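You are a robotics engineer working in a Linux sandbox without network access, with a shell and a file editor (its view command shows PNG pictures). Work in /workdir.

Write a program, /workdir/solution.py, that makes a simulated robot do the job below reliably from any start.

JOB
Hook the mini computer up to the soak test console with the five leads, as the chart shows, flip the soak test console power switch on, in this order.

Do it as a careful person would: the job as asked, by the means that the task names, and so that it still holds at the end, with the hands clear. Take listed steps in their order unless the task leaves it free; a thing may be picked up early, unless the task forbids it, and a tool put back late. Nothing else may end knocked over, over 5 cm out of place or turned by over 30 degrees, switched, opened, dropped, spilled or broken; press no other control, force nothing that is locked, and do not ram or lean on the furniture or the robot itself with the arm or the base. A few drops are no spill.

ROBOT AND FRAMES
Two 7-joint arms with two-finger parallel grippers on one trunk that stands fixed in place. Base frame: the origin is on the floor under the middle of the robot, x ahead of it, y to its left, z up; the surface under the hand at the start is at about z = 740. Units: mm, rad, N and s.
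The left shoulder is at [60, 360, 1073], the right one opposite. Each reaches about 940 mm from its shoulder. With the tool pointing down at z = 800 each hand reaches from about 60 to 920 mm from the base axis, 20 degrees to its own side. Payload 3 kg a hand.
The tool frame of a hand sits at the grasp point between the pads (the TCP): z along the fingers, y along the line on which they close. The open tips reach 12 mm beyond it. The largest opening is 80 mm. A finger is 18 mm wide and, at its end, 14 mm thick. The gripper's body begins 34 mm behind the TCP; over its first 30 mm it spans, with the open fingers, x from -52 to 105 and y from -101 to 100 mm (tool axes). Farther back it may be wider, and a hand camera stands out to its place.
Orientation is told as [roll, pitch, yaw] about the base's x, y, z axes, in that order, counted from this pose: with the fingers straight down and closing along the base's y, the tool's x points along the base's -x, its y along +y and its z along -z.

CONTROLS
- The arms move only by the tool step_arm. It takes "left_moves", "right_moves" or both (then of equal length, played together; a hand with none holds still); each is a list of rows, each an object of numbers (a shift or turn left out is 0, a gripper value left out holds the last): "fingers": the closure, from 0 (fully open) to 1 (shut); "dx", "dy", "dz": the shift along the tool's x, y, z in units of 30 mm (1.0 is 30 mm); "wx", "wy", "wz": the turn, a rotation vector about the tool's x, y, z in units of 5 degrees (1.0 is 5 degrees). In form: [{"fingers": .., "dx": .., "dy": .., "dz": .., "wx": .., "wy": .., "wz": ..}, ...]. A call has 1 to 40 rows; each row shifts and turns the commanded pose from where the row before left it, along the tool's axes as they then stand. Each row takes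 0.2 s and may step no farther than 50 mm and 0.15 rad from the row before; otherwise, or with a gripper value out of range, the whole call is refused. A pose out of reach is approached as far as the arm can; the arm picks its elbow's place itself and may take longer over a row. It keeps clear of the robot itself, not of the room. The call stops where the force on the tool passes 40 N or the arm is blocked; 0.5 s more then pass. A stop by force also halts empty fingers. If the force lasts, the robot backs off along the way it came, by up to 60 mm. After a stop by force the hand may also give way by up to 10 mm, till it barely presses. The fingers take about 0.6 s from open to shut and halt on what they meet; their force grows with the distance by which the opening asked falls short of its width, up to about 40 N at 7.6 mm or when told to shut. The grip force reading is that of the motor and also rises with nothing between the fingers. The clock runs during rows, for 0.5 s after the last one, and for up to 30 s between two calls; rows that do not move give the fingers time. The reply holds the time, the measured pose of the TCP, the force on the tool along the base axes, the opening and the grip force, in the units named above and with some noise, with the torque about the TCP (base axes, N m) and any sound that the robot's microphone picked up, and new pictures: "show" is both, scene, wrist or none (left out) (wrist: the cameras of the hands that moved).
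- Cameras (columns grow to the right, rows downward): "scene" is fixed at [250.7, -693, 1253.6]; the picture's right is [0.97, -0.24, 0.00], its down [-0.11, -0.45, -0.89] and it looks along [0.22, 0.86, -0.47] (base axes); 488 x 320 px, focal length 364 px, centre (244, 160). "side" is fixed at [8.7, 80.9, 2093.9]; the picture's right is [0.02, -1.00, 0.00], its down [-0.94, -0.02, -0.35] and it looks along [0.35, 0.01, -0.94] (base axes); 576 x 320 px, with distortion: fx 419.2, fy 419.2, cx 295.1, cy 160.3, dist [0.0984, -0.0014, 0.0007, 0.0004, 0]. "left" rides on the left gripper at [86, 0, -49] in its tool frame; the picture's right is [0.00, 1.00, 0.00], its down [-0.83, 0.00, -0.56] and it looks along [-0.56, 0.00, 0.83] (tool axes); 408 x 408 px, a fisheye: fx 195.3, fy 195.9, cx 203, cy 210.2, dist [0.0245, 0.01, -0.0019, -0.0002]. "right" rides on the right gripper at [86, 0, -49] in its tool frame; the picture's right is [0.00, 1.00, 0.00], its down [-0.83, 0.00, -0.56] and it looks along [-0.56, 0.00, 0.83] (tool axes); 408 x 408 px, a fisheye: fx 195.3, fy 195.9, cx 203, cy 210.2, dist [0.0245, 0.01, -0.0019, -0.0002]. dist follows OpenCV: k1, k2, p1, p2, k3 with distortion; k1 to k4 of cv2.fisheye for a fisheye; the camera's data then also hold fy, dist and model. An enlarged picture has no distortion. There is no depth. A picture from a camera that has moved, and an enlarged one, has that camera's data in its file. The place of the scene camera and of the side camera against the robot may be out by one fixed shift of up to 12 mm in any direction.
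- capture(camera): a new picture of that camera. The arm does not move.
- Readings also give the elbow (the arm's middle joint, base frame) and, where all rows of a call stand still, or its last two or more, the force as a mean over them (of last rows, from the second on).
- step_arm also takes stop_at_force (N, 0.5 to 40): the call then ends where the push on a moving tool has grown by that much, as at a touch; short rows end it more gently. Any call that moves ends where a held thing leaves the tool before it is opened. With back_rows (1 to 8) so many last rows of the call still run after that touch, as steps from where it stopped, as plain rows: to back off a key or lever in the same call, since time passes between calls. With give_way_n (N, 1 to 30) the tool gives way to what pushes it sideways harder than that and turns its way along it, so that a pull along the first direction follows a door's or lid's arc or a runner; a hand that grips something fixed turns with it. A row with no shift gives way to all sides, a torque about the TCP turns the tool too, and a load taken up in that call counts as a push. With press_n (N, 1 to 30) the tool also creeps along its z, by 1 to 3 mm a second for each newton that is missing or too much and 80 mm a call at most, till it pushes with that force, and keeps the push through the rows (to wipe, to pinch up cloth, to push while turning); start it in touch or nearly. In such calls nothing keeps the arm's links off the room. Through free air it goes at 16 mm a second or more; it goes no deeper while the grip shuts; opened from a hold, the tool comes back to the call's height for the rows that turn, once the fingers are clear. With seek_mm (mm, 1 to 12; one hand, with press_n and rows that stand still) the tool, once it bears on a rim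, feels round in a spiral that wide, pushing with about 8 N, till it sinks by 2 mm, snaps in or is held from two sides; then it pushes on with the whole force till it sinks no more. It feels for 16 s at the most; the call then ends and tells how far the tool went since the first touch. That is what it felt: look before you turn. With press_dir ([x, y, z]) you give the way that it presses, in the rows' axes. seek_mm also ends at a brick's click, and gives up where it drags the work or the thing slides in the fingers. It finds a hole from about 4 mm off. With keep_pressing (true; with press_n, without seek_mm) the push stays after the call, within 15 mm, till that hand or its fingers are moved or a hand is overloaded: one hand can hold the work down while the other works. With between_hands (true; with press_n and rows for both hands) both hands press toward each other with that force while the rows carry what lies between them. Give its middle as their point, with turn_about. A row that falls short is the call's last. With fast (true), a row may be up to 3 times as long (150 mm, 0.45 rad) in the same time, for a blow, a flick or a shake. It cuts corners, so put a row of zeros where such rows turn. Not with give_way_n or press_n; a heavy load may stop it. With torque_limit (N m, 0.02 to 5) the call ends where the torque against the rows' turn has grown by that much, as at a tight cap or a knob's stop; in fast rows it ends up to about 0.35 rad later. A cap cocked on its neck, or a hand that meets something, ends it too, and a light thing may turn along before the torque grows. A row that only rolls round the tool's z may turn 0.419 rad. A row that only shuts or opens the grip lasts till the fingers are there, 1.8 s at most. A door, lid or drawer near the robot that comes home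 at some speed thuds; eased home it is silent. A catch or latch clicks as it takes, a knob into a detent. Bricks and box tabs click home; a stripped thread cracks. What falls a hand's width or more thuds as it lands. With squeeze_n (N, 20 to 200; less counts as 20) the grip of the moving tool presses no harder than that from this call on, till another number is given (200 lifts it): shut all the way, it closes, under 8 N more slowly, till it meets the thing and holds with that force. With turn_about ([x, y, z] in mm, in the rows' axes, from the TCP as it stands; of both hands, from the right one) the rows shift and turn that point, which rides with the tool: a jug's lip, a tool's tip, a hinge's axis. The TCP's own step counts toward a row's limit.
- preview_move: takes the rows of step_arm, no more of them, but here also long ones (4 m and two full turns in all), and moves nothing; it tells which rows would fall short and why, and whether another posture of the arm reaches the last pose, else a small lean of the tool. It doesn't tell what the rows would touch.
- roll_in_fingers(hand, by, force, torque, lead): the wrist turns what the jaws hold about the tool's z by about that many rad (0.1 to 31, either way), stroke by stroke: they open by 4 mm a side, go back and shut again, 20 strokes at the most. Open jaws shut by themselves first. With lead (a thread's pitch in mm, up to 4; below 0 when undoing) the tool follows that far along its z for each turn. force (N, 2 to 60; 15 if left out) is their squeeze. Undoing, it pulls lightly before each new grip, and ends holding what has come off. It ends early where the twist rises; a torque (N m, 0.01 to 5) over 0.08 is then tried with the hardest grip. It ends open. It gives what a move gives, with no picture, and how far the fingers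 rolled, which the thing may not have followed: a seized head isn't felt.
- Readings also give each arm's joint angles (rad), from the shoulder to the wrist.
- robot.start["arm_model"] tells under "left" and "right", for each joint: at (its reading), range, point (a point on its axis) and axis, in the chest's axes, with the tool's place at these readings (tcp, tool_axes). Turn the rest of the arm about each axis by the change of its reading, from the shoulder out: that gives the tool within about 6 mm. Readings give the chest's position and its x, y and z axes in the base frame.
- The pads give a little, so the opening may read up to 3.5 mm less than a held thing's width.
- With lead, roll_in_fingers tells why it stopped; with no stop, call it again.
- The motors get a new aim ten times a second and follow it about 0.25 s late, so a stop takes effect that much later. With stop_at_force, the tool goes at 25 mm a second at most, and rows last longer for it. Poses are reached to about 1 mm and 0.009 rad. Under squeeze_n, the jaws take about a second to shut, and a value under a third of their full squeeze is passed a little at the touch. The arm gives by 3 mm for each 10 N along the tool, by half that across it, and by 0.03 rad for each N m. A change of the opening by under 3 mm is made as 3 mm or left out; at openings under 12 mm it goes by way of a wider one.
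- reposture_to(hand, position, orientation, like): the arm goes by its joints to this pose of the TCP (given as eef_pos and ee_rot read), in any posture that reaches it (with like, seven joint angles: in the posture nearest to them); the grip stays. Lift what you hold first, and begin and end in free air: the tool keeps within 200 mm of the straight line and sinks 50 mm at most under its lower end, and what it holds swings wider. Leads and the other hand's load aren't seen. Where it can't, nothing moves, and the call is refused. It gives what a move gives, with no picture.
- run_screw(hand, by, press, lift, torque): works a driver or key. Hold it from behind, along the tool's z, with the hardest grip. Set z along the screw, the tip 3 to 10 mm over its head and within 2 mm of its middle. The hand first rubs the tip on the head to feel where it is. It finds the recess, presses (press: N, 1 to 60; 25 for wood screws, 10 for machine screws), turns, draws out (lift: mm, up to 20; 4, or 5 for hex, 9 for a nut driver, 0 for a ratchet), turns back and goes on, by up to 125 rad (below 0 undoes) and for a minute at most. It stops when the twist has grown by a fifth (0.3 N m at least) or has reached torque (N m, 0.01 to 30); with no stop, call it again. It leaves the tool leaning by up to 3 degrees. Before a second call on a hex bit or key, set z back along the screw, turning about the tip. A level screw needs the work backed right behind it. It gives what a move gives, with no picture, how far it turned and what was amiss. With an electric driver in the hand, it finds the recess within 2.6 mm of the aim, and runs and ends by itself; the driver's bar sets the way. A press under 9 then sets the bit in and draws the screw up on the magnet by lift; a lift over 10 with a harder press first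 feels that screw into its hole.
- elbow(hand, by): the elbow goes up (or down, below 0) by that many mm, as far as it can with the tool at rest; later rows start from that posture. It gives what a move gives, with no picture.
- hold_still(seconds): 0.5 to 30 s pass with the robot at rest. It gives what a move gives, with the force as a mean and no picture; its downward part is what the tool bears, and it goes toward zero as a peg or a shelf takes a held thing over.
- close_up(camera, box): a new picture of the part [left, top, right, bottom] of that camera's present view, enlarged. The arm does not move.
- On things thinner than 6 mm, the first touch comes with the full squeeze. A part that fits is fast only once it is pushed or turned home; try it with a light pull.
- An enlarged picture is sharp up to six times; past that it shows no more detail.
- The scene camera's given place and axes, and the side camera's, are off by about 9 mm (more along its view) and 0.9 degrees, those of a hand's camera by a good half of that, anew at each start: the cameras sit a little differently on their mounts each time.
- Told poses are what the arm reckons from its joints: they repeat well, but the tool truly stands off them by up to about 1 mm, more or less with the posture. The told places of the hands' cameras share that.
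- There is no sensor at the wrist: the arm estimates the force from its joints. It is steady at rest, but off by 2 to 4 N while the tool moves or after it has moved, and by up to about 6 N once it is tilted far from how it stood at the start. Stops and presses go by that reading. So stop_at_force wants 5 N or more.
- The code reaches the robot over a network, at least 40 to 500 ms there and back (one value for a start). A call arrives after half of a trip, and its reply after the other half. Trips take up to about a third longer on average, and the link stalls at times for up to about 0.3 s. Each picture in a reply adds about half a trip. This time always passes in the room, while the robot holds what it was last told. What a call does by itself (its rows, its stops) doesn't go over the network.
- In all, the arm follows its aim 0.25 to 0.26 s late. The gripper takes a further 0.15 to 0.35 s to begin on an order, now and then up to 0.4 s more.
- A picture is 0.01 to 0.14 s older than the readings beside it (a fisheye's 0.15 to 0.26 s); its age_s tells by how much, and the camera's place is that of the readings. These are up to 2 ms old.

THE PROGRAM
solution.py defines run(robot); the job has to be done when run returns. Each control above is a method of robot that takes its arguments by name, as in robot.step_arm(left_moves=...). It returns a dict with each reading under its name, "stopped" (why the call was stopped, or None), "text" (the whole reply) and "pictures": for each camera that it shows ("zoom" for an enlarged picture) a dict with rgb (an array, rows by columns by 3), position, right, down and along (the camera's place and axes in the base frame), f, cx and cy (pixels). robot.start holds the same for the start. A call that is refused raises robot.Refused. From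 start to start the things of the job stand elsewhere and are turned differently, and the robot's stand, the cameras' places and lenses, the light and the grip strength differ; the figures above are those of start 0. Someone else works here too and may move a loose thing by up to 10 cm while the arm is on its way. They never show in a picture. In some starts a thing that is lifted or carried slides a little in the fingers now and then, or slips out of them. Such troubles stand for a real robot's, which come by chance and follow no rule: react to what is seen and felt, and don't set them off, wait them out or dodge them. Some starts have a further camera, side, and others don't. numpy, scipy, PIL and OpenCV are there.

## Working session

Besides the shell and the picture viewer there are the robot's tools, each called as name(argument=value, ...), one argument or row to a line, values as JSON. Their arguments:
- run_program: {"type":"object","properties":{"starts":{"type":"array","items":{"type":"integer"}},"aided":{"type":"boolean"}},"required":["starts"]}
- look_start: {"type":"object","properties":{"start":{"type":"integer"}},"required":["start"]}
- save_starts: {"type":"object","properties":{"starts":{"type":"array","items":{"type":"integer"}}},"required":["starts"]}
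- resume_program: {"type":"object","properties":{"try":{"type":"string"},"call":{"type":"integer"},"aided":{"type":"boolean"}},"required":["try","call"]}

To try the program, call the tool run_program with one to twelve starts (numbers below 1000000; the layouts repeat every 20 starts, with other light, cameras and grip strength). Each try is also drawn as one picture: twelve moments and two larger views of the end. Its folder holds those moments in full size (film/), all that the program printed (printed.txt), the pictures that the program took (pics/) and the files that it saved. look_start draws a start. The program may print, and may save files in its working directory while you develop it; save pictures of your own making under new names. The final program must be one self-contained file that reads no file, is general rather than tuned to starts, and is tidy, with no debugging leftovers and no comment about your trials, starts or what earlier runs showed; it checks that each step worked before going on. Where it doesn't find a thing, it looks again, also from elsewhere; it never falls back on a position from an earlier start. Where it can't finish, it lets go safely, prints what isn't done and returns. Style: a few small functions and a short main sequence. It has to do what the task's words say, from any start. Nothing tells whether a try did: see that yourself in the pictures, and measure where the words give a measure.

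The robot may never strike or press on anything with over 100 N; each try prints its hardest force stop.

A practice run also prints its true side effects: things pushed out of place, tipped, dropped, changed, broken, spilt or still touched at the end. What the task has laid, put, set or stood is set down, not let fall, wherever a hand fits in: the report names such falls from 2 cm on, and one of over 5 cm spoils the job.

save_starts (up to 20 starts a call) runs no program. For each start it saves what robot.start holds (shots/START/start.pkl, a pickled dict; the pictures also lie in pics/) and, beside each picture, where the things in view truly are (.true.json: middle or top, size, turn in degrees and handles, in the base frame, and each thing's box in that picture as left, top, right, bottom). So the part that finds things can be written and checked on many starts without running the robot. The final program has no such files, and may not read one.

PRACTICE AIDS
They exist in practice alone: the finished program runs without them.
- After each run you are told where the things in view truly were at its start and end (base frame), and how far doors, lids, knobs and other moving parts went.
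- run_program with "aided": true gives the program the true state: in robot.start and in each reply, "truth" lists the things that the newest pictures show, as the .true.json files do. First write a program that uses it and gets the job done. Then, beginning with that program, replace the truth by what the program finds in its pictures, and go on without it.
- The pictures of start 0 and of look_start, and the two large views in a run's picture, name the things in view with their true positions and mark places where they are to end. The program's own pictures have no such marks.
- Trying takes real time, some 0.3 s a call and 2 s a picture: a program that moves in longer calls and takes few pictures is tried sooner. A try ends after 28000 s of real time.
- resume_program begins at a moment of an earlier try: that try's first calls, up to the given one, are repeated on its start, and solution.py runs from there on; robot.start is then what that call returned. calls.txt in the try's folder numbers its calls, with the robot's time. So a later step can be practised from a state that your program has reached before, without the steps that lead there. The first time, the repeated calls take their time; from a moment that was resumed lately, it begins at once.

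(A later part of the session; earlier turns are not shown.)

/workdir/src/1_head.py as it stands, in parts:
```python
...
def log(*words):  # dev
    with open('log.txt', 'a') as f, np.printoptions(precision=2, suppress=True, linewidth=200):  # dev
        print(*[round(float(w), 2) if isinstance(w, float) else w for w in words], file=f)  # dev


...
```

run_program(
  starts=[7,107,27,119],
  aided=true,
)

```text
start 7: the program ran to its end; ended at 180 s after 156 calls; force stops 4, the hardest at 40 N; side effects: none; picture: runs/039_start7/film.png
truly, at the start (base frame, mm): red power lead middle [381.0, 174.0, 743.0]; red power plug middle [395.0, 409.0, 746.0], turned -7.0 degrees; red power plug middle [368.0, -62.0, 746.0], turned 178.0 degrees; black video lead middle [430.0, 169.0, 743.0]; black video plug middle [440.0, 405.0, 745.0], turned -3.0 degrees; black video plug middle [416.0, -66.0, 745.0], turned 177.0 degrees; blue usb lead middle [270.0, 135.0, 742.0]; blue usb plug middle [282.0, 372.0, 745.0], turned -3.0 degrees; blue usb plug middle [258.0, -103.0, 745.0], turned 177.0 degrees; yellow network lead middle [450.0, 74.0, 743.0]; yellow network plug middle [463.0, 305.0, 746.0], turned -15.0 degrees; yellow network plug middle [483.0, -158.0, 747.0], turned -172.0 degrees; green sound lead middle [393.0, 266.0, 743.0]; green sound plug middle [424.0, 500.0, 745.0], turned -3.0 degrees; green sound plug middle [387.0, 33.0, 746.0], turned -167.0 degrees; soak test console power switch middle [504.0, -59.0, 839.0], turned to -0.0 degrees (shut 0.0, open 26.0)
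truly, at the end (base frame, mm): red power lead middle [381.0, 174.0, 743.0]; red power plug middle [395.0, 409.0, 746.0], turned -7.0 degrees; red power plug middle [368.0, -62.0, 746.0], turned 178.0 degrees; black video lead middle [430.0, 169.0, 743.0]; black video plug middle [440.0, 405.0, 745.0], turned -3.0 degrees; black video plug middle [416.0, -66.0, 745.0], turned 177.0 degrees; blue usb lead middle [270.0, 135.0, 742.0]; blue usb plug middle [282.0, 372.0, 745.0], turned -3.0 degrees; blue usb plug middle [258.0, -103.0, 745.0], turned 177.0 degrees; yellow network lead middle [450.0, 74.0, 743.0]; yellow network plug middle [463.0, 305.0, 746.0], turned -15.0 degrees; yellow network plug middle [483.0, -160.0, 746.0], turned -172.0 degrees; green sound lead middle [393.0, 266.0, 743.0]; green sound plug middle [424.0, 500.0, 745.0], turned -3.0 degrees; green sound plug middle [387.0, 33.0, 746.0], turned -167.0 degrees; soak test console power switch middle [528.0, -65.0, 839.0], turned to -0.0 degrees (shut 0.0, open 26.0)
truly, parts that move: soak test console power switch turns from 0 (shut) to 26 (open) degrees: -0 at the start, -0 to -0 on the way, -0 at the end

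start 107: the program ran to its end; ended at 174 s after 148 calls; force stops 4, the hardest at 40 N; side effects: none; picture: runs/039_start107/film.png
truly, at the start (base frame, mm): red power lead middle [381.0, 174.0, 743.0]; red power plug middle [395.0, 410.0, 746.0], turned -8.0 degrees; red power plug middle [368.0, -62.0, 746.0], turned 178.0 degrees; black video lead middle [430.0, 169.0, 743.0]; black video plug middle [440.0, 405.0, 745.0], turned -3.0 degrees; black video plug middle [416.0, -66.0, 745.0], turned 177.0 degrees; blue usb lead middle [270.0, 135.0, 742.0]; blue usb plug middle [282.0, 372.0, 745.0], turned -3.0 degrees; blue usb plug middle [258.0, -103.0, 745.0], turned 177.0 degrees; yellow network lead middle [449.0, 75.0, 743.0]; yellow network plug middle [457.0, 307.0, 746.0], turned -14.0 degrees; yellow network plug middle [483.0, -158.0, 747.0], turned -172.0 degrees; green sound lead middle [393.0, 267.0, 743.0]; green sound plug middle [425.0, 501.0, 745.0], turned -4.0 degrees; green sound plug middle [387.0, 35.0, 746.0], turned -166.0 degrees; soak test console power switch middle [504.0, -59.0, 839.0], turned to -0.0 degrees (shut 0.0, open 26.0)
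truly, at the end (base frame, mm): red power lead middle [381.0, 174.0, 743.0]; red power plug middle [395.0, 410.0, 746.0], turned -8.0 degrees; red power plug middle [368.0, -62.0, 746.0], turned 178.0 degrees; black video lead middle [430.0, 169.0, 743.0]; black video plug middle [440.0, 405.0, 745.0], turned -3.0 degrees; black video plug middle [416.0, -66.0, 745.0], turned 177.0 degrees; blue usb lead middle [270.0, 135.0, 742.0]; blue usb plug middle [282.0, 372.0, 745.0], turned -3.0 degrees; blue usb plug middle [258.0, -103.0, 745.0], turned 177.0 degrees; yellow network lead middle [449.0, 74.0, 743.0]; yellow network plug middle [457.0, 307.0, 746.0], turned -14.0 degrees; yellow network plug middle [483.0, -159.0, 746.0], turned -173.0 degrees; green sound lead middle [393.0, 267.0, 743.0]; green sound plug middle [425.0, 501.0, 745.0], turned -4.0 degrees; green sound plug middle [387.0, 35.0, 746.0], turned -166.0 degrees; soak test console power switch middle [521.0, -62.0, 839.0], turned to -0.0 degrees (shut 0.0, open 26.0)
truly, parts that move: soak test console power switch turns from 0 (shut) to 26 (open) degrees: -0 at the start, -0 to -0 on the way, -0 at the end

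start 27: the program ran to its end; ended at 211 s after 178 calls; force stops 3, the hardest at 44 N; side effects: none; picture: runs/039_start27/film.png
truly, at the start (base frame, mm): red power lead middle [381.0, 174.0, 743.0]; red power plug middle [395.0, 409.0, 746.0], turned -8.0 degrees; red power plug middle [368.0, -62.0, 746.0], turned 178.0 degrees; black video lead middle [430.0, 169.0, 743.0]; black video plug middle [440.0, 404.0, 745.0], turned -3.0 degrees; black video plug middle [416.0, -66.0, 745.0], turned 177.0 degrees; blue usb lead middle [270.0, 135.0, 742.0]; blue usb plug middle [282.0, 372.0, 745.0], turned -3.0 degrees; blue usb plug middle [258.0, -103.0, 745.0], turned 177.0 degrees; yellow network lead middle [450.0, 74.0, 743.0]; yellow network plug middle [464.0, 304.0, 746.0], turned -14.0 degrees; yellow network plug middle [483.0, -158.0, 747.0], turned -172.0 degrees; green sound lead middle [394.0, 267.0, 743.0]; green sound plug middle [424.0, 501.0, 745.0], turned -3.0 degrees; green sound plug middle [387.0, 34.0, 746.0], turned -168.0 degrees; soak test console power switch middle [504.0, -59.0, 839.0], turned to -0.0 degrees (shut 0.0, open 26.0)
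truly, at the end (base frame, mm): red power lead middle [381.0, 174.0, 743.0]; red power plug middle [395.0, 409.0, 746.0], turned -8.0 degrees; red power plug middle [368.0, -62.0, 746.0], turned 178.0 degrees; black video lead middle [430.0, 169.0, 743.0]; black video plug middle [440.0, 404.0, 745.0], turned -3.0 degrees; black video plug middle [416.0, -66.0, 745.0], turned 177.0 degrees; blue usb lead middle [270.0, 135.0, 742.0]; blue usb plug middle [282.0, 372.0, 745.0], turned -3.0 degrees; blue usb plug middle [258.0, -103.0, 745.0], turned 177.0 degrees; yellow network lead middle [450.0, 73.0, 743.0]; yellow network plug middle [464.0, 304.0, 746.0], turned -14.0 degrees; yellow network plug middle [484.0, -160.0, 746.0], turned -173.0 degrees; green sound lead middle [394.0, 267.0, 743.0]; green sound plug middle [424.0, 501.0, 745.0], turned -3.0 degrees; green sound plug middle [387.0, 34.0, 746.0], turned -168.0 degrees; soak test console power switch middle [533.0, -62.0, 839.0], turned to -0.0 degrees (shut 0.0, open 26.0)
truly, parts that move: soak test console power switch turns from 0 (shut) to 26 (open) degrees: -0 at the start, -0 to -0 on the way, -0 at the end

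start 119: the program ran to its end; ended at 197 s after 144 calls; force stops 3, the hardest at 80 N; side effects: none; picture: runs/039_start119/film.png
truly, at the start (base frame, mm): red power lead middle [481.0, -64.0, 743.0]; red power plug middle [454.0, 170.0, 746.0], turned 3.0 degrees; red power plug middle [506.0, -298.0, 746.0], turned -175.0 degrees; black video lead middle [536.0, 124.0, 742.0]; black video plug middle [553.0, 361.0, 745.0], turned -4.0 degrees; black video plug middle [519.0, -114.0, 745.0], turned 175.0 degrees; blue usb lead middle [367.0, 73.0, 742.0]; blue usb plug middle [358.0, 311.0, 745.0], turned 2.0 degrees; blue usb plug middle [377.0, -164.0, 745.0], turned -178.0 degrees; yellow network lead middle [500.0, 35.0, 743.0]; yellow network plug middle [492.0, 274.0, 746.0], turned 0.0 degrees; yellow network plug middle [521.0, -201.0, 747.0], turned -168.0 degrees; green sound lead middle [410.0, -10.0, 742.0]; green sound plug middle [409.0, 229.0, 745.0], turned 0.0 degrees; green sound plug middle [411.0, -249.0, 745.0], turned -180.0 degrees; soak test console power switch middle [613.0, -153.0, 839.0], turned to -0.0 degrees (shut 0.0, open 26.0)
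truly, at the end (base frame, mm): red power lead middle [481.0, -64.0, 743.0]; red power plug middle [454.0, 170.0, 746.0], turned 3.0 degrees; red power plug middle [506.0, -298.0, 746.0], turned -175.0 degrees; black video lead middle [536.0, 124.0, 742.0]; black video plug middle [553.0, 361.0, 745.0], turned -4.0 degrees; black video plug middle [519.0, -114.0, 745.0], turned 175.0 degrees; blue usb lead middle [367.0, 73.0, 742.0]; blue usb plug middle [358.0, 311.0, 745.0], turned 2.0 degrees; blue usb plug middle [377.0, -164.0, 745.0], turned -178.0 degrees; yellow network lead middle [500.0, 35.0, 743.0]; yellow network plug middle [492.0, 274.0, 746.0], turned 0.0 degrees; yellow network plug middle [521.0, -201.0, 747.0], turned -168.0 degrees; green sound lead middle [410.0, -10.0, 742.0]; green sound plug middle [409.0, 229.0, 745.0], turned 0.0 degrees; green sound plug middle [411.0, -249.0, 745.0], turned -180.0 degrees; soak test console power switch middle [633.0, -158.0, 839.0], turned to -0.0 degrees (shut 0.0, open 26.0)
truly, parts that move: soak test console power switch turns from 0 (shut) to 26 (open) degrees: -0 at the start, -0 to -0 on the way, -0 at the end
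```

```bash
cd /workdir && python - <<'E'
import re,glob
def nums(s): return [float(x) for x in re.findall(r'-?\d+\.?\d*(?:e-?\d+)?',s.replace('float64',''))]
for s in (7,107,27,119):
    print('==',s); row=[];last=0
    for l in open(f'runs/039_start{s}/log.txt'):
        w=l.split()
        if w[:1]==['STEPPED']:
            n=nums(l)
            if n[0]<last-3 and row: print(' '.join(row)); row=[]
            last=n[0]
            if abs(n[3])>5 or 'None' not in l: row.append(f'{n[0]:.0f}:{-n[3]:.0f}/{n[4]:.0f}/{n[5]:.0f}'+('' if 'None' in l else f' STOP{n[6:7]}'))
        if w[:1]==['PANEL']:
            if row: print(' '.join(row)); row=[]; last=0
            n=nums(l); print('   ',w[1],round(n[0]),n[3])
E
```

```text
== 7
    console 472 -0.01
    computer 473 -0.01
11:7/2/-0 11:14/2/-0 12:13/1/-0 15:12/1/0 15:16/1/-0 18:14/0/-1 21:12/0/-1 22:14/-0/-2 23:16/1/0 26:14/0/-2 28:15/-2/4 29:18/0/4 29:0/0/-0 STOP[3.0]
14:11/-0/1 16:14/2/3 17:-1/-1/-2 STOP[3.0]
30:7/1/-1 30:11/2/0 30:16/2/1 31:18/4/3 32:17/1/4 34:19/1/4 35:-1/1/-1 STOP[3.0]
    console 478 0.07
12:7/1/-0 13:8/0/-0 15:10/1/-1 16:10/1/-2 19:9/1/-1 20:12/2/2 21:14/2/1 23:14/2/2 24:14/2/6 27:16/1/7 28:16/2/6 29:-0/0/-0 STOP[2.0]
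16:7/-0/1 18:8/-1/2 18:14/-1/6 21:12/-1/5 23:11/-1/7 24:13/-1/8 25:16/-1/9 28:12/-1/8 31:9/2/-1 33:9/1/-1 35:8/0/-1 36:11/1/0 36:18/1/-0 36:23/1/-1 36:28/1/-2 36:37/0/-1
34:8/-0/0 34:15/0/0 34:19/-1/-0 34:27/-0/-0 35:33/-0/-1 35:37/-0/-1
    computer 495 0.01
== 107
    console 475 -0.04
    computer 477 -0.03
12:10/-1/2 11:15/-0/2 13:15/-0/2 13:20/-0/1 16:17/-2/1 18:15/-3/0 20:16/-2/1 21:16/-2/1 23:16/-5/4 23:21/-4/8 24:2/-1/1 STOP[2.0]
10:8/-1/2 10:14/-2/3 10:18/-2/4 13:18/-1/6 14:20/0/9 16:18/0/8 16:23/-1/10 18:5/-1/3 STOP[2.0]
25:9/-2/2 25:16/0/4 25:19/2/5 27:22/-0/6 28:4/-1/3 STOP[2.0]
    console 485 -0.0
8:6/-3/0 9:11/-3/1 11:12/-2/1 13:12/-1/0 16:10/0/0 17:12/0/-0 18:13/-1/2 20:16/-1/4 21:18/-0/7 23:17/-0/6 25:18/0/10 27:4/-1/0 STOP[3.0]
14:6/-2/1 16:11/-2/4 16:12/-1/7 19:14/-1/7 20:14/-2/7 22:18/-2/9 24:18/-1/10 28:10/-2/3 30:11/-2/2 31:13/-1/3 33:13/-3/2 35:15/-2/2 36:21/-2/2 36:26/-2/2 36:35/-2/1
18:5/-2/1 31:6/-1/-0 31:11/-2/-0 31:19/-2/-1 31:23/-3/-0 31:28/-2/-1 31:35/-3/-1 31:38/-3/-0
    computer 500 -0.01
== 27
    console 472 -0.02
    computer 473 -0.01
12:6/1/-2 12:9/1/-2 13:12/0/-1 15:13/1/-1 16:14/0/-2 18:16/0/-0 21:14/1/-1 22:16/2/-1 24:16/0/-1 27:14/0/-1 29:14/-0/-2 30:15/-0/-2 31:18/-5/1 32:21/-3/4 34:21/-3/6 35:-1/0/-1 STOP[3.0]
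16:7/-1/1 16:13/-1/2 17:15/0/3 20:13/1/4 20:20/1/8 21:20/0/9 24:19/2/10 26:21/3/12 29:13/3/5 29:24/3/12 32:22/5/12 36:12/2/2 37:15/2/1 37:19/1/2 37:25/1/1 37:28/1/1 37:34/1/1 37:4/-1/1 STOP[3.0]
38:5/1/1 38:11/1/0 38:15/1/0 41:15/0/1 42:18/0/0 42:20/1/1 42:26/1/1 41:29/1/1 41:35/1/1
    console 495 0.01
13:8/1/-1 15:10/1/-2 17:10/1/-1 19:11/1/-2 21:9/1/-2 22:10/2/-2 25:10/2/3 26:14/1/5 27:14/3/5 29:14/2/7 31:16/2/7 31:21/1/9 31:26/-0/9 31:31/1/10 32:37/-0/10
16:8/0/-0 18:8/-2/3 19:10/-0/5 20:12/-1/6 23:10/-1/5 24:11/-0/7 26:14/-1/10 27:-1/-0/-1 STOP[2.0]
34:8/1/0 34:10/2/-0 34:17/0/0 34:24/0/1 34:29/1/-2 34:33/-0/1 35:38/-2/1
    computer 494 -0.03
== 119
    console 588 -0.07
    computer 593 -0.08
14:8/3/0 14:13/4/0 15:14/2/0 19:16/1/-1 20:11/1/-2 22:13/0/-1 24:15/1/0 25:14/1/0 26:17/1/-1 30:2/0/2 STOP[2.0]
14:10/1/1 16:11/3/1 16:18/4/5 19:17/2/8 19:21/2/8 20:25/3/8 20:33/5/9 20:38/5/10
30:8/3/3 30:12/4/3 31:13/4/3 33:15/3/1 34:16/2/4 35:20/4/5 35:23/4/5 35:30/7/7 35:33/9/8 35:4/3/4 STOP[2.0]
    console 596 -0.0
13:8/0/1 13:13/2/1 13:19/2/2 13:22/2/3 13:29/2/2 13:33/2/3 13:39/2/3
14:8/1/0 15:10/1/1 16:8/1/0 19:9/1/-0 20:11/0/0 23:12/-0/-1 24:13/-1/4 25:14/-1/6 27:15/-1/7 28:0/-1/0 STOP[3.0]
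14:8/0/0 14:12/0/1 14:16/0/2 14:25/0/4 14:28/0/4 14:34/-0/5 15:38/-1/6
    computer 595 -0.0
```

```bash
cd /workdir; wc -l src/*.py; cat src/1_head.py src/2_arm.py
```

```text
  169 src/1_head.py
  229 src/2_arm.py
  172 src/3_see.py
   93 src/4_leads.py
  172 src/5_bench.py
  185 src/6_plan.py
  305 src/7_steps.py
   22 src/9_main.py
 1347 total
"""Hook the mini computer up to the soak test console with five leads and switch the console on.

One hand works at a time. It looks the leads over, does one step and looks again: it rakes out a plug that
lies too close to a case, moves one that is in the way, or plugs in the next one.

Lengths are in mm, in the base frame. A pose of a thing is (x, y, z, heading); that of a plug is the middle of
its body's front. A stance of a hand is (x, y, z, heading, tilt): the hand's camera looks along the heading,
and a positive tilt leans the hand back toward that camera.
"""
import pickle, sys  # dev
from collections import Counter, namedtuple
from contextlib import suppress
from itertools import product

import cv2
import numpy as np
from scipy.spatial.transform import Rotation

TABLE = 740.0
SOCKET_HEIGHT = TABLE + 42
CAMERA = np.array([86.0, 0, -49])  # in the tool frame

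Plug = namedtuple('Plug', 'width height body tip round')
Socket = namedtuple('Socket', 'along width height round')
Grip = namedtuple('Grip', 'back height tilt skew')  # behind the body's front; of the fingertips over its underside

FIRM = Grip(20.5, 1.5, 0.21, 0)  # the tilt keeps the back of the hand off the case while the plug goes in
LIGHT = Grip(17, 4.0, 0, 0)      # the fingertips pass over other cables
NARROW = 4                       # the opening with which the fingertips push things
PATIENCE = 40                    # so many setbacks are put up with

PLUGS = {
    'black': Plug(21, 11, 32, 9, False),
    'yellow': Plug(15, 13, 28, 13, False),
    'red': Plug(12, 12, 31, 9, True),
    'green': Plug(11, 11, 28, 14, True),
    'blue': Plug(17, 10, 30, 9, False),
}
SLEEVE = np.array([[-14, -3.5, -3.5], [0, 3.5, 3.5]])  # lowest and highest corner, from the back of a plug's body
# Red, green and blue of the leads, as shares of the table's.
HUES = {'yellow': (1.09, 0.93, 0.31), 'red': (0.87, 0.32, 0.31), 'green': (0.15, 0.6, 0.25), 'blue': (0.17, 0.28, 0.7)}
# The chart: each lead's socket on the computer and on the console.
CHART = {
    'red': {'computer': '19 V', 'console': '19 V'},
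    'black': {'computer': 'VIDEO', 'console': 'VIDEO'},
    'blue': {'computer': 'USB B', 'console': 'KEYS'},
    'yellow': {'computer': 'NET', 'console': 'TEST'},
    'green': {'computer': 'SOUND', 'console': 'SOUND'},
}
# The way that the loose plugs point on each side, and the order in which no cable hangs before a free socket.
SIDE = {'computer': 1, 'console': -1}
ORDER = {'computer': ('green', 'yellow', 'blue', 'black', 'red'), 'console': ('black', 'red', 'yellow', 'blue', 'green')}
GROUND = {'computer': (-196, 170), 'console': (-380, 0)}  # where they may be laid, to the left of the first socket
# Sockets by their distance to the right of the first one.
SOCKETS = {
    'computer': {
        '19 V': Socket(0, 6.9, 6.9, True), 'VIDEO': Socket(34, 15.5, 6, False),
        'USB A': Socket(70, 13.7, 6, False), 'USB B': Socket(104, 13.7, 6, False),
        'NET': Socket(137, 13.4, 9.5, False), 'MIC': Socket(167, 4.9, 4.9, True),
        'SOUND': Socket(196, 4.9, 4.9, True)},
    'console': {
        'VIDEO': Socket(0, 15.5, 6, False), '19 V': Socket(36, 6.9, 6.9, True),
        'OFFICE': Socket(70, 13.4, 9.5, False), 'TEST': Socket(104, 13.4, 9.5, False),
        'KEYS': Socket(139, 13.7, 6, False), 'SOUND': Socket(173, 4.9, 4.9, True)},
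}
# Lowest and highest corner of each case, from its first socket: inward, to the left, up.
CASES = {'computer': ([0, -220, -42], [160, 24, 32]), 'console': ([0, -265, -42], [150, 28, 51])}
# Where each case is pushed back (to the left of its first socket; the outer end first), and how hard.
ENDS = {'computer': ((0, -200), 24), 'console': ((-245, 14), 37)}
SWITCH = np.array([33.0, -207, 63])  # top of the rocker, from the console's first socket


class Trouble(Exception):
    """A step did not work."""


class NoWay(Trouble):
    """A step cannot be done that way; nothing has been touched."""


def log(*words):  # dev
    with open('log.txt', 'a') as f, np.printoptions(precision=2, suppress=True, linewidth=200):  # dev
        print(*[round(float(w), 2) if isinstance(w, float) else w for w in words], file=f)  # dev


# ---------------------------------------------------------------- geometry

def place(pose, points):
    """Base coordinates of points given in the frame of a pose, or of each of many poses."""
    pose = np.asarray(pose, float)[..., None, :]
    x, y, z = np.atleast_2d(points).T
    cos, sin = np.cos(pose[..., 3]), np.sin(pose[..., 3])
    out = pose[..., :3] + np.stack([cos * x - sin * y, sin * x + cos * y, z + 0 * cos], -1)
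    return out if np.ndim(points) > 1 else out[..., 0, :]


def local(pose, points):
    """Coordinates of points in the frame of a pose."""
    return (np.asarray(points) - pose[:3]) @ Rotation.from_euler('z', pose[3]).as_matrix()


def shifted(pose, ahead=0.0, left=0.0, up=0.0):
    """A pose or stance moved along its own level axes."""
    return np.r_[place(pose, [ahead, left, up]), pose[3:]]


def tool_axes(stance):
    return Rotation.from_euler('yz', [-stance[4], stance[3]]).as_matrix() * [-1, 1, -1]


def route(stances, step=80.0, turn=0.5):
    """The stances after the first, with more between them so that no step is long."""
    out = []
    for a, b in zip(stances, stances[1:]):
        count = max(np.linalg.norm((b - a)[:3]) / step, np.linalg.norm((b - a)[3:]) / turn, 1)
        out += list(np.linspace(a, b, int(np.ceil(count)) + 1)[1:])
    return out


def lattice(*axes):
    return np.stack(np.meshgrid(*axes, indexing='ij'), -1).reshape(-1, len(axes))


def brick(low, high):
    """Points some 10 mm apart on the edges of a cuboid."""
    points = lattice(*[np.linspace(a, b, int((b - a) / 10) + 2) for a, b in zip(low, high)])
    return points[((points == low) | (points == high)).sum(1) > 1]


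HAND_BODY = np.vstack([brick([-21, -101, -60], [21, 101, -34]), brick([-31, -103, -100], [31, 103, -60]),
                       brick([-52, -18, -85], [-28, 18, -47]), brick([31, -6, -100], [72, 6, -72]),
                       brick([72, -16, -85], [102, 16, -43])])


def hand_points(stance, opening):
    """Points on the edges of a hand and its fingers."""
    finger = brick([-9, opening / 2, -34], [9, opening / 2 + 14, 12])
    return stance[:3] + np.vstack([HAND_BODY, finger, finger * [1, -1, 1]]) @ tool_axes(stance).T


def holding(colour, pose, grip):
    """Stance of a hand that holds a plug."""
    rise = grip.height - PLUGS[colour].height / 2 + 12 * np.cos(grip.tilt) + 9 * abs(np.sin(grip.tilt))
    return np.r_[place(pose, [-grip.back, 0, rise]), pose[3] + grip.skew, grip.tilt]


def gape(colour, grip):
    """The opening with which the fingers come down round a plug."""
    return (PLUGS[colour].width + 18 * abs(np.sin(grip.skew))) / np.cos(grip.skew) + 7


def poking(point, heading, tilt):
    """Stance of a hand whose fingers have their lowest edge at a point."""
    stance = np.r_[point, heading, tilt]
    stance[:3] -= tool_axes(stance) @ [9 * np.sign(tilt), 0, 12]
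    return stance


def clearance(points, obstacles):
    """Least distance of points (along the last axis but one) from cuboids (pose, low, high)."""
    least = np.inf
    for pose, low, high in obstacles:
        inside = local(pose, points)
        beyond = np.maximum(low - inside, inside - high)
        distance = np.linalg.norm(np.maximum(beyond, 0), axis=-1) + np.minimum(beyond.max(-1), 0)
        least = np.minimum(least, distance.min(-1))
    return least


# ---------------------------------------------------------------- moving an arm

class Arm:
    """One arm with its gripper and camera."""

    def __init__(self, robot, side):
        self.robot, self.side, self.reply = robot, side, robot.start
        self.sign = 1 if side == 'left' else -1
        self.model = {k: np.array(v) for k, v in robot.start['arm_model'][side].items()}
        self.chest = np.array(robot.start['chest position'])
        self.lens = robot.start['pictures'][side]
        self.eye = np.zeros(6)  # how the camera truly sits off its told place: shift and turn, in its own axes
        self.stance = self.measured()
        self.sounds, self.settled = [], False
        self.held = None  # the width that the fingers have shut on
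        self.other = None
        self.parking = np.array([370, 660 * self.sign, 1105, 0.77 * self.sign, 0])

    def read(self, name):
        return np.array(self.reply[f'{self.side}_{name}'])

    def call(self, control, **arguments):
        try:
            self.reply = control(**arguments)
        except self.robot.Refused as refusal:
            raise Trouble(f'the {self.side} arm refused a move: {refusal}') from refusal
        self.settled = False
        self.sounds += [line for line in self.reply['text'].splitlines() if line.startswith('heard')]
        log('   ', self.side[0], ('repo' if 'like' in arguments else 'hold' if 'seconds' in arguments else 'step'), self.reply['time'], self.read('eef_pos'), self.read('ee_rot'), 'F', self.read('contact_force'), 'w', self.read('grip_width'), 'q', self.read('joint angles'), (self.reply['stopped'] or '')[:110], [l for l in self.reply['text'].splitlines() if l.startswith('heard')] or '')  # dev
        return self.reply['stopped']

    def forward(self, joints):
        """For each row of joint angles: the tool's place and axes, and the joints' points and axes."""
        turn, shift, points, axes = np.tile(np.eye(3), (len(joints), 1, 1)), self.chest, [], []
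        for axis, point, angle in zip(self.model['axis'], self.model['point'], (joints - self.model['at']).T):
            points.append(turn @ point + shift)
            axes.append(turn @ axis)
            turn = turn @ Rotation.from_rotvec(angle[:, None] * axis).as_matrix()
            shift = points[-1] - turn @ point
        tool = turn @ self.model['tool_axes'].T
        return turn @ self.model['tcp'] + shift, tool, np.stack(points, 1), np.stack(axes, 1)

    def solve(self, joints, stance, rounds=12):
        """Postures near the given ones that reach a stance, and their slack (rad; below 0: not reached)."""
        low, high = self.model['range'].T
        for left in range(rounds, 0, -1):
            tcp, tool, points, axes = self.forward(joints)
            twist = Rotation.from_matrix(tool_axes(stance) @ tool.transpose(0, 2, 1)).as_rotvec()
            error = np.c_[(stance[:3] - tcp) / 300, twist]
            columns = np.concatenate([np.cross(axes, tcp[:, None] - points) / 300, axes], 2)
            jacobian = columns.transpose(0, 2, 1)
            away = 0.5 * (left > 4) * (np.exp(4 * (low - joints)) - np.exp(4 * (joints - high)))
            rest = error[..., None] - jacobian @ away[..., None]
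            change = away + (columns @ np.linalg.solve(jacobian @ columns + 1e-3 * np.eye(6), rest))[..., 0]
            joints = np.clip(joints + change / np.maximum(1, 2.5 * abs(change).max(1, keepdims=True)), low, high)
        return joints, np.where(abs(error).max(1) < 3e-3, self.slack(joints), -1)

    def slack(self, joints):
        """How far postures keep from the joints' limits, the elbow from the table and the arm from itself."""
        tcp, tool, points, axes = self.forward(joints)
        low, high = self.model['range'].T
        shoulder = points[:, :1] + np.linspace(-60, 60, 3)[:, None] * axes[:, 1:2]
        forearm = points[:, 5:6] - 85 * axes[:, 5:6] + self.sign * np.linspace(0, 120, 4)[:, None] * axes[:, 4:5]
        fold = np.linalg.norm(shoulder[:, :, None] - forearm[:, None], axis=-1).min((1, 2))
        flange = np.linalg.norm((tcp - 150 * tool[:, :, 2] - points[:, 0])[:, :2], axis=1)
        across = np.linalg.norm((self.bones(tcp, tool, points) - points[:, :1] * [1, -1, 1])[..., :2], axis=2).min(1)
        return np.min([*(joints - low).T, *(high - joints).T, (points[:, 3, 2] - TABLE - 250) / 300,
                       (fold - 130) / 150, (flange - 185) / 100, (across - 200) / 200], axis=0)

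    def follow(self, joints, stances):
        """The postures along some stances from each given one, and the least slack on the way."""
        path, least = [joints], np.inf
        for stance in stances:
            joints, slack = self.solve(joints, stance)
            least = np.minimum(least, np.where(abs(joints - path[-1]).max(1) < 1.0, slack, -1))
            path.append(joints)
        return np.stack(path[1:], 1), least

    def reposture(self, position, axes, joints):
        stopped = self.call(self.robot.reposture_to, hand=self.side, position=position.tolist(), like=joints.tolist(),
                            orientation=Rotation.from_matrix(axes * [-1, 1, -1]).as_euler('xyz').tolist())
        self.stance = self.measured()
        if stopped:
            raise Trouble(f'the {self.side} arm was stopped: {stopped}')

    def measured(self):
        _, pitch, heading = self.read('ee_rot')
        return np.r_[self.read('eef_pos'), heading, -pitch]

    def travel(self, *stances):
        """Go through stances on straight lines, keeping the joints off their limits."""
        for stance in route([self.stance, *stances]):
            path, slack = self.follow(self.read('joint angles')[None], [stance])
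            if slack[0] < -0.1:
                raise Trouble(f'the {self.side} arm cannot go this way from its posture')
            self.reposture(stance[:3], tool_axes(stance), path[0, 0])
            self.stance = stance

    def postures(self, stance, *later):
        """Postures for a stance that also serve for later ones: roomy and near ones first, with their slack."""
        now = self.read('joint angles')
        seeds = np.random.default_rng(0).uniform(*self.model['range'].T, (90, 7))
        seeds[:20] = now + 0.2 * (seeds[:20] - now)
        joints, slack = self.solve(seeds, stance, 40)
        if later:
            slack = np.minimum(slack, self.follow(joints, route([stance, *later]))[1])
        order = np.argsort(0.03 * np.linalg.norm(joints - now, axis=1) - np.minimum(slack, 0.3))
        order = order[slack[order] > 0.02]
        return joints[order], slack[order]

    @staticmethod
    def bones(tcp, tool, points):
        """For each posture, points along the arm from the shoulder to the hand."""
        knots = [points[:, 1], points[:, 3], points[:, 5], tcp - 220 * tool[:, :, 2], tcp - 60 * tool[:, :, 2]]
        return np.concatenate([np.linspace(a, b, 4, axis=1) for a, b in zip(knots, knots[1:])], 1)

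    def room(self, joints, obstacles):
        """For each posture, how far the hand and the wrist keep from the obstacles and from the other arm."""
        tcp, tool, points, _ = self.forward(joints)
        hand = tcp[:, None] + np.vstack([HAND_BODY[::2], [[0, 54, 12], [0, -54, 12]]]) @ tool.transpose(0, 2, 1)
        other = self.bones(*self.other.forward(self.other.read('joint angles')[None])[:3])[0]
        apart = np.linalg.norm(self.bones(tcp, tool, points)[:, :, None] - other, axis=-1).min((1, 2))
        return np.min([clearance(hand, obstacles), clearance(points[:, 3:], obstacles) - 100, apart - 170], axis=0)

    def ways(self, obstacles, goals, chance):
        """Clear ways by the joints to one of the goal postures, the direct ones first: the postures to pass."""
        now = self.read('joint angles')
        for attempt in range(200 * bool(len(goals))):
            goal, detour = goals[attempt % len(goals)], attempt >= len(goals)
            via = (now + goal) / 2 + detour * chance.normal(0, 0.2 + attempt / 400, 7)
            count = int(max(abs(via - now).max(), abs(goal - via).max()) / 0.7) + 1
            path = np.vstack([np.linspace(now, via, 6 * count, endpoint=False), np.linspace(via, goal, 6 * count + 1)])
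            room, slack = self.room(path, obstacles), self.slack(path)
            ramp = np.arange(len(path)) - 3.0
            needed = np.minimum(np.minimum(room[0] + ramp, room[-1] + ramp[::-1]), 25)
            if (room > needed).all() and slack.min() > min(slack[0] - 0.01, 0):
                log('  way', 'attempt', attempt, 'dist', np.linalg.norm(goal - now), 'slack', slack[-1], 'room', room.min())  # dev
                return path[6::6] if count > 1 or detour else path[-1:]
        raise Trouble(f'the {self.side} arm finds no clear way')

    def swing(self, obstacles, stance, goals):
        """Go to a stance by the joints, into one of the goal postures."""
        goals, chance = goals[:8], np.random.default_rng(0)
        log('  swing', self.side, stance, len(goals))  # dev
        for left in (3, 2, 1, 0):
            way = self.ways(obstacles, goals, chance)
            try:
                for tcp, tool, joints in zip(*self.forward(way[:-1])[:2], way) if len(way) > 1 else ():
                    self.reposture(tcp, tool, joints)
                self.reposture(stance[:3], tool_axes(stance), way[-1])
                self.stance = stance.copy()
                return
            except Trouble:
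                log('  REFUSED', sys.exc_info()[1])  # dev
                if not left:
                    raise
                goals = np.roll(goals, -2, axis=0)

    def park(self, obstacles):
        """Go out of the way, with the elbow up."""
        if np.linalg.norm(self.stance - self.parking) > 5:
            upright = np.array([[self.parking[3], -0.36, 0, 2.36, 0, 1.14, 0]])
            self.swing(obstacles, self.parking, self.solve(upright, self.parking)[0])

    def slide(self, stance, step=20.0, **options):
        """A short straight move in rows of the given length; tells why it stopped, if it did."""
        steps = [self.stance] + route([self.stance, stance], step, 0.1)
        rows = []
        for a, b in zip(steps, steps[1:]):
            shift = (b - a)[:3] @ tool_axes(a) / 30
            turn = Rotation.from_matrix(tool_axes(a).T @ tool_axes(b)).as_rotvec(degrees=True) / 5
            rows.append(dict(zip(('dx', 'dy', 'dz', 'wx', 'wy', 'wz'), np.r_[shift, turn].tolist())))
        stopped = self.call(self.robot.step_arm, **{f'{self.side}_moves': rows}, **options)
        way = stance - self.stance
        done = (self.read('eef_pos') - self.stance[:3]) @ way[:3] / max(way[:3] @ way[:3], 1e-6) if stopped else 1
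        self.stance = self.stance + done * way
        return stopped

    def seek(self):
        """Feel round for a hole that lies level ahead, and press into it."""
        ahead = [np.cos(self.stance[3]), np.sin(self.stance[3]), 0] @ tool_axes(self.stance)
        self.call(self.robot.step_arm, **{f'{self.side}_moves': [{}] * 3}, press_n=25, seek_mm=5, press_dir=ahead.tolist())
        log('  SEEK', local(self.stance[:4], self.read('eef_pos')), self.reply['text'][-200:].replace('\n', ' '))  # dev
        self.stance = self.measured()

    def heard(self, sound):
        return any(sound in line for line in self.sounds)

    def open_wide(self):
        if self.read('grip_width') < 70:
            self.grip(80)

    def grip(self, opening):
        """Set the opening, and tell the width that the fingers came to."""
        stopped = self.call(self.robot.step_arm, **{f'{self.side}_moves': [{'fingers': float(1 - opening / 80)}]})
        self.held = None if opening else self.read('grip_width')
        if stopped and not opening:
            raise Trouble('the fingers were stopped as they shut')
        return float(self.read('grip_width'))

    def look(self, points=None):
        """A picture from the hand's camera: whole, or enlarged to the part that shows the points."""
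        if not self.settled:
            self.call(self.robot.hold_still, seconds=0.5)
        self.settled = True
        if points is None:
            reply = self.robot.capture(camera=self.side)
            return keep(View(reply['pictures'][self.side], self.eye), self, reply)  # dev
            return View(reply['pictures'][self.side], self.eye)
        turn = tool_axes(self.stance) @ Rotation.from_euler('y', -0.594).as_matrix()
        whole = dict(self.lens, position=self.stance[:3] + tool_axes(self.stance) @ CAMERA,
                     right=turn[:, 1], down=-turn[:, 0], along=turn[:, 2])
        pixels = View(whole, self.eye).pixels(points)
        last = len(self.lens['rgb'])
        half = np.clip(np.ptp(pixels, axis=0).max() / 2, last / 12, last / 3.6)
        middle = np.clip((pixels.min(0) + pixels.max(0)) / 2, half, last - half)
        reply = self.robot.close_up(camera=self.side, box=[int(v) for v in np.r_[middle - half, middle + half]])
        return keep(View(reply['pictures']['zoom'], self.eye), self, reply)  # dev
        return View(reply['pictures']['zoom'], self.eye)


def keep(view, arm, reply, count=[0]):  # dev
    frame = sys._getframe(2)  # dev
    tag = {'calibrate': 'pads', 'find_panel': 'panel', 'look_closely': 'hover_{colour}', 'sight_socket': 'held_{colour}', 'rocker': 'switch'}.get(frame.f_code.co_name, frame.f_code.co_name).format(**frame.f_locals)  # dev
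    count[0] += 1  # dev
    view.truth = reply.get('truth')  # dev
    pickle.dump(dict(view.picture, eye=arm.eye, stance=arm.stance, truth=view.truth, width=arm.read('grip_width'), pos=arm.read('eef_pos'), rot=arm.read('ee_rot')), open(f'{count[0]:03d}_{arm.side}_{tag}.pkl', 'wb'))  # dev
    log('  pic', count[0], tag)  # dev
    return view  # dev
```

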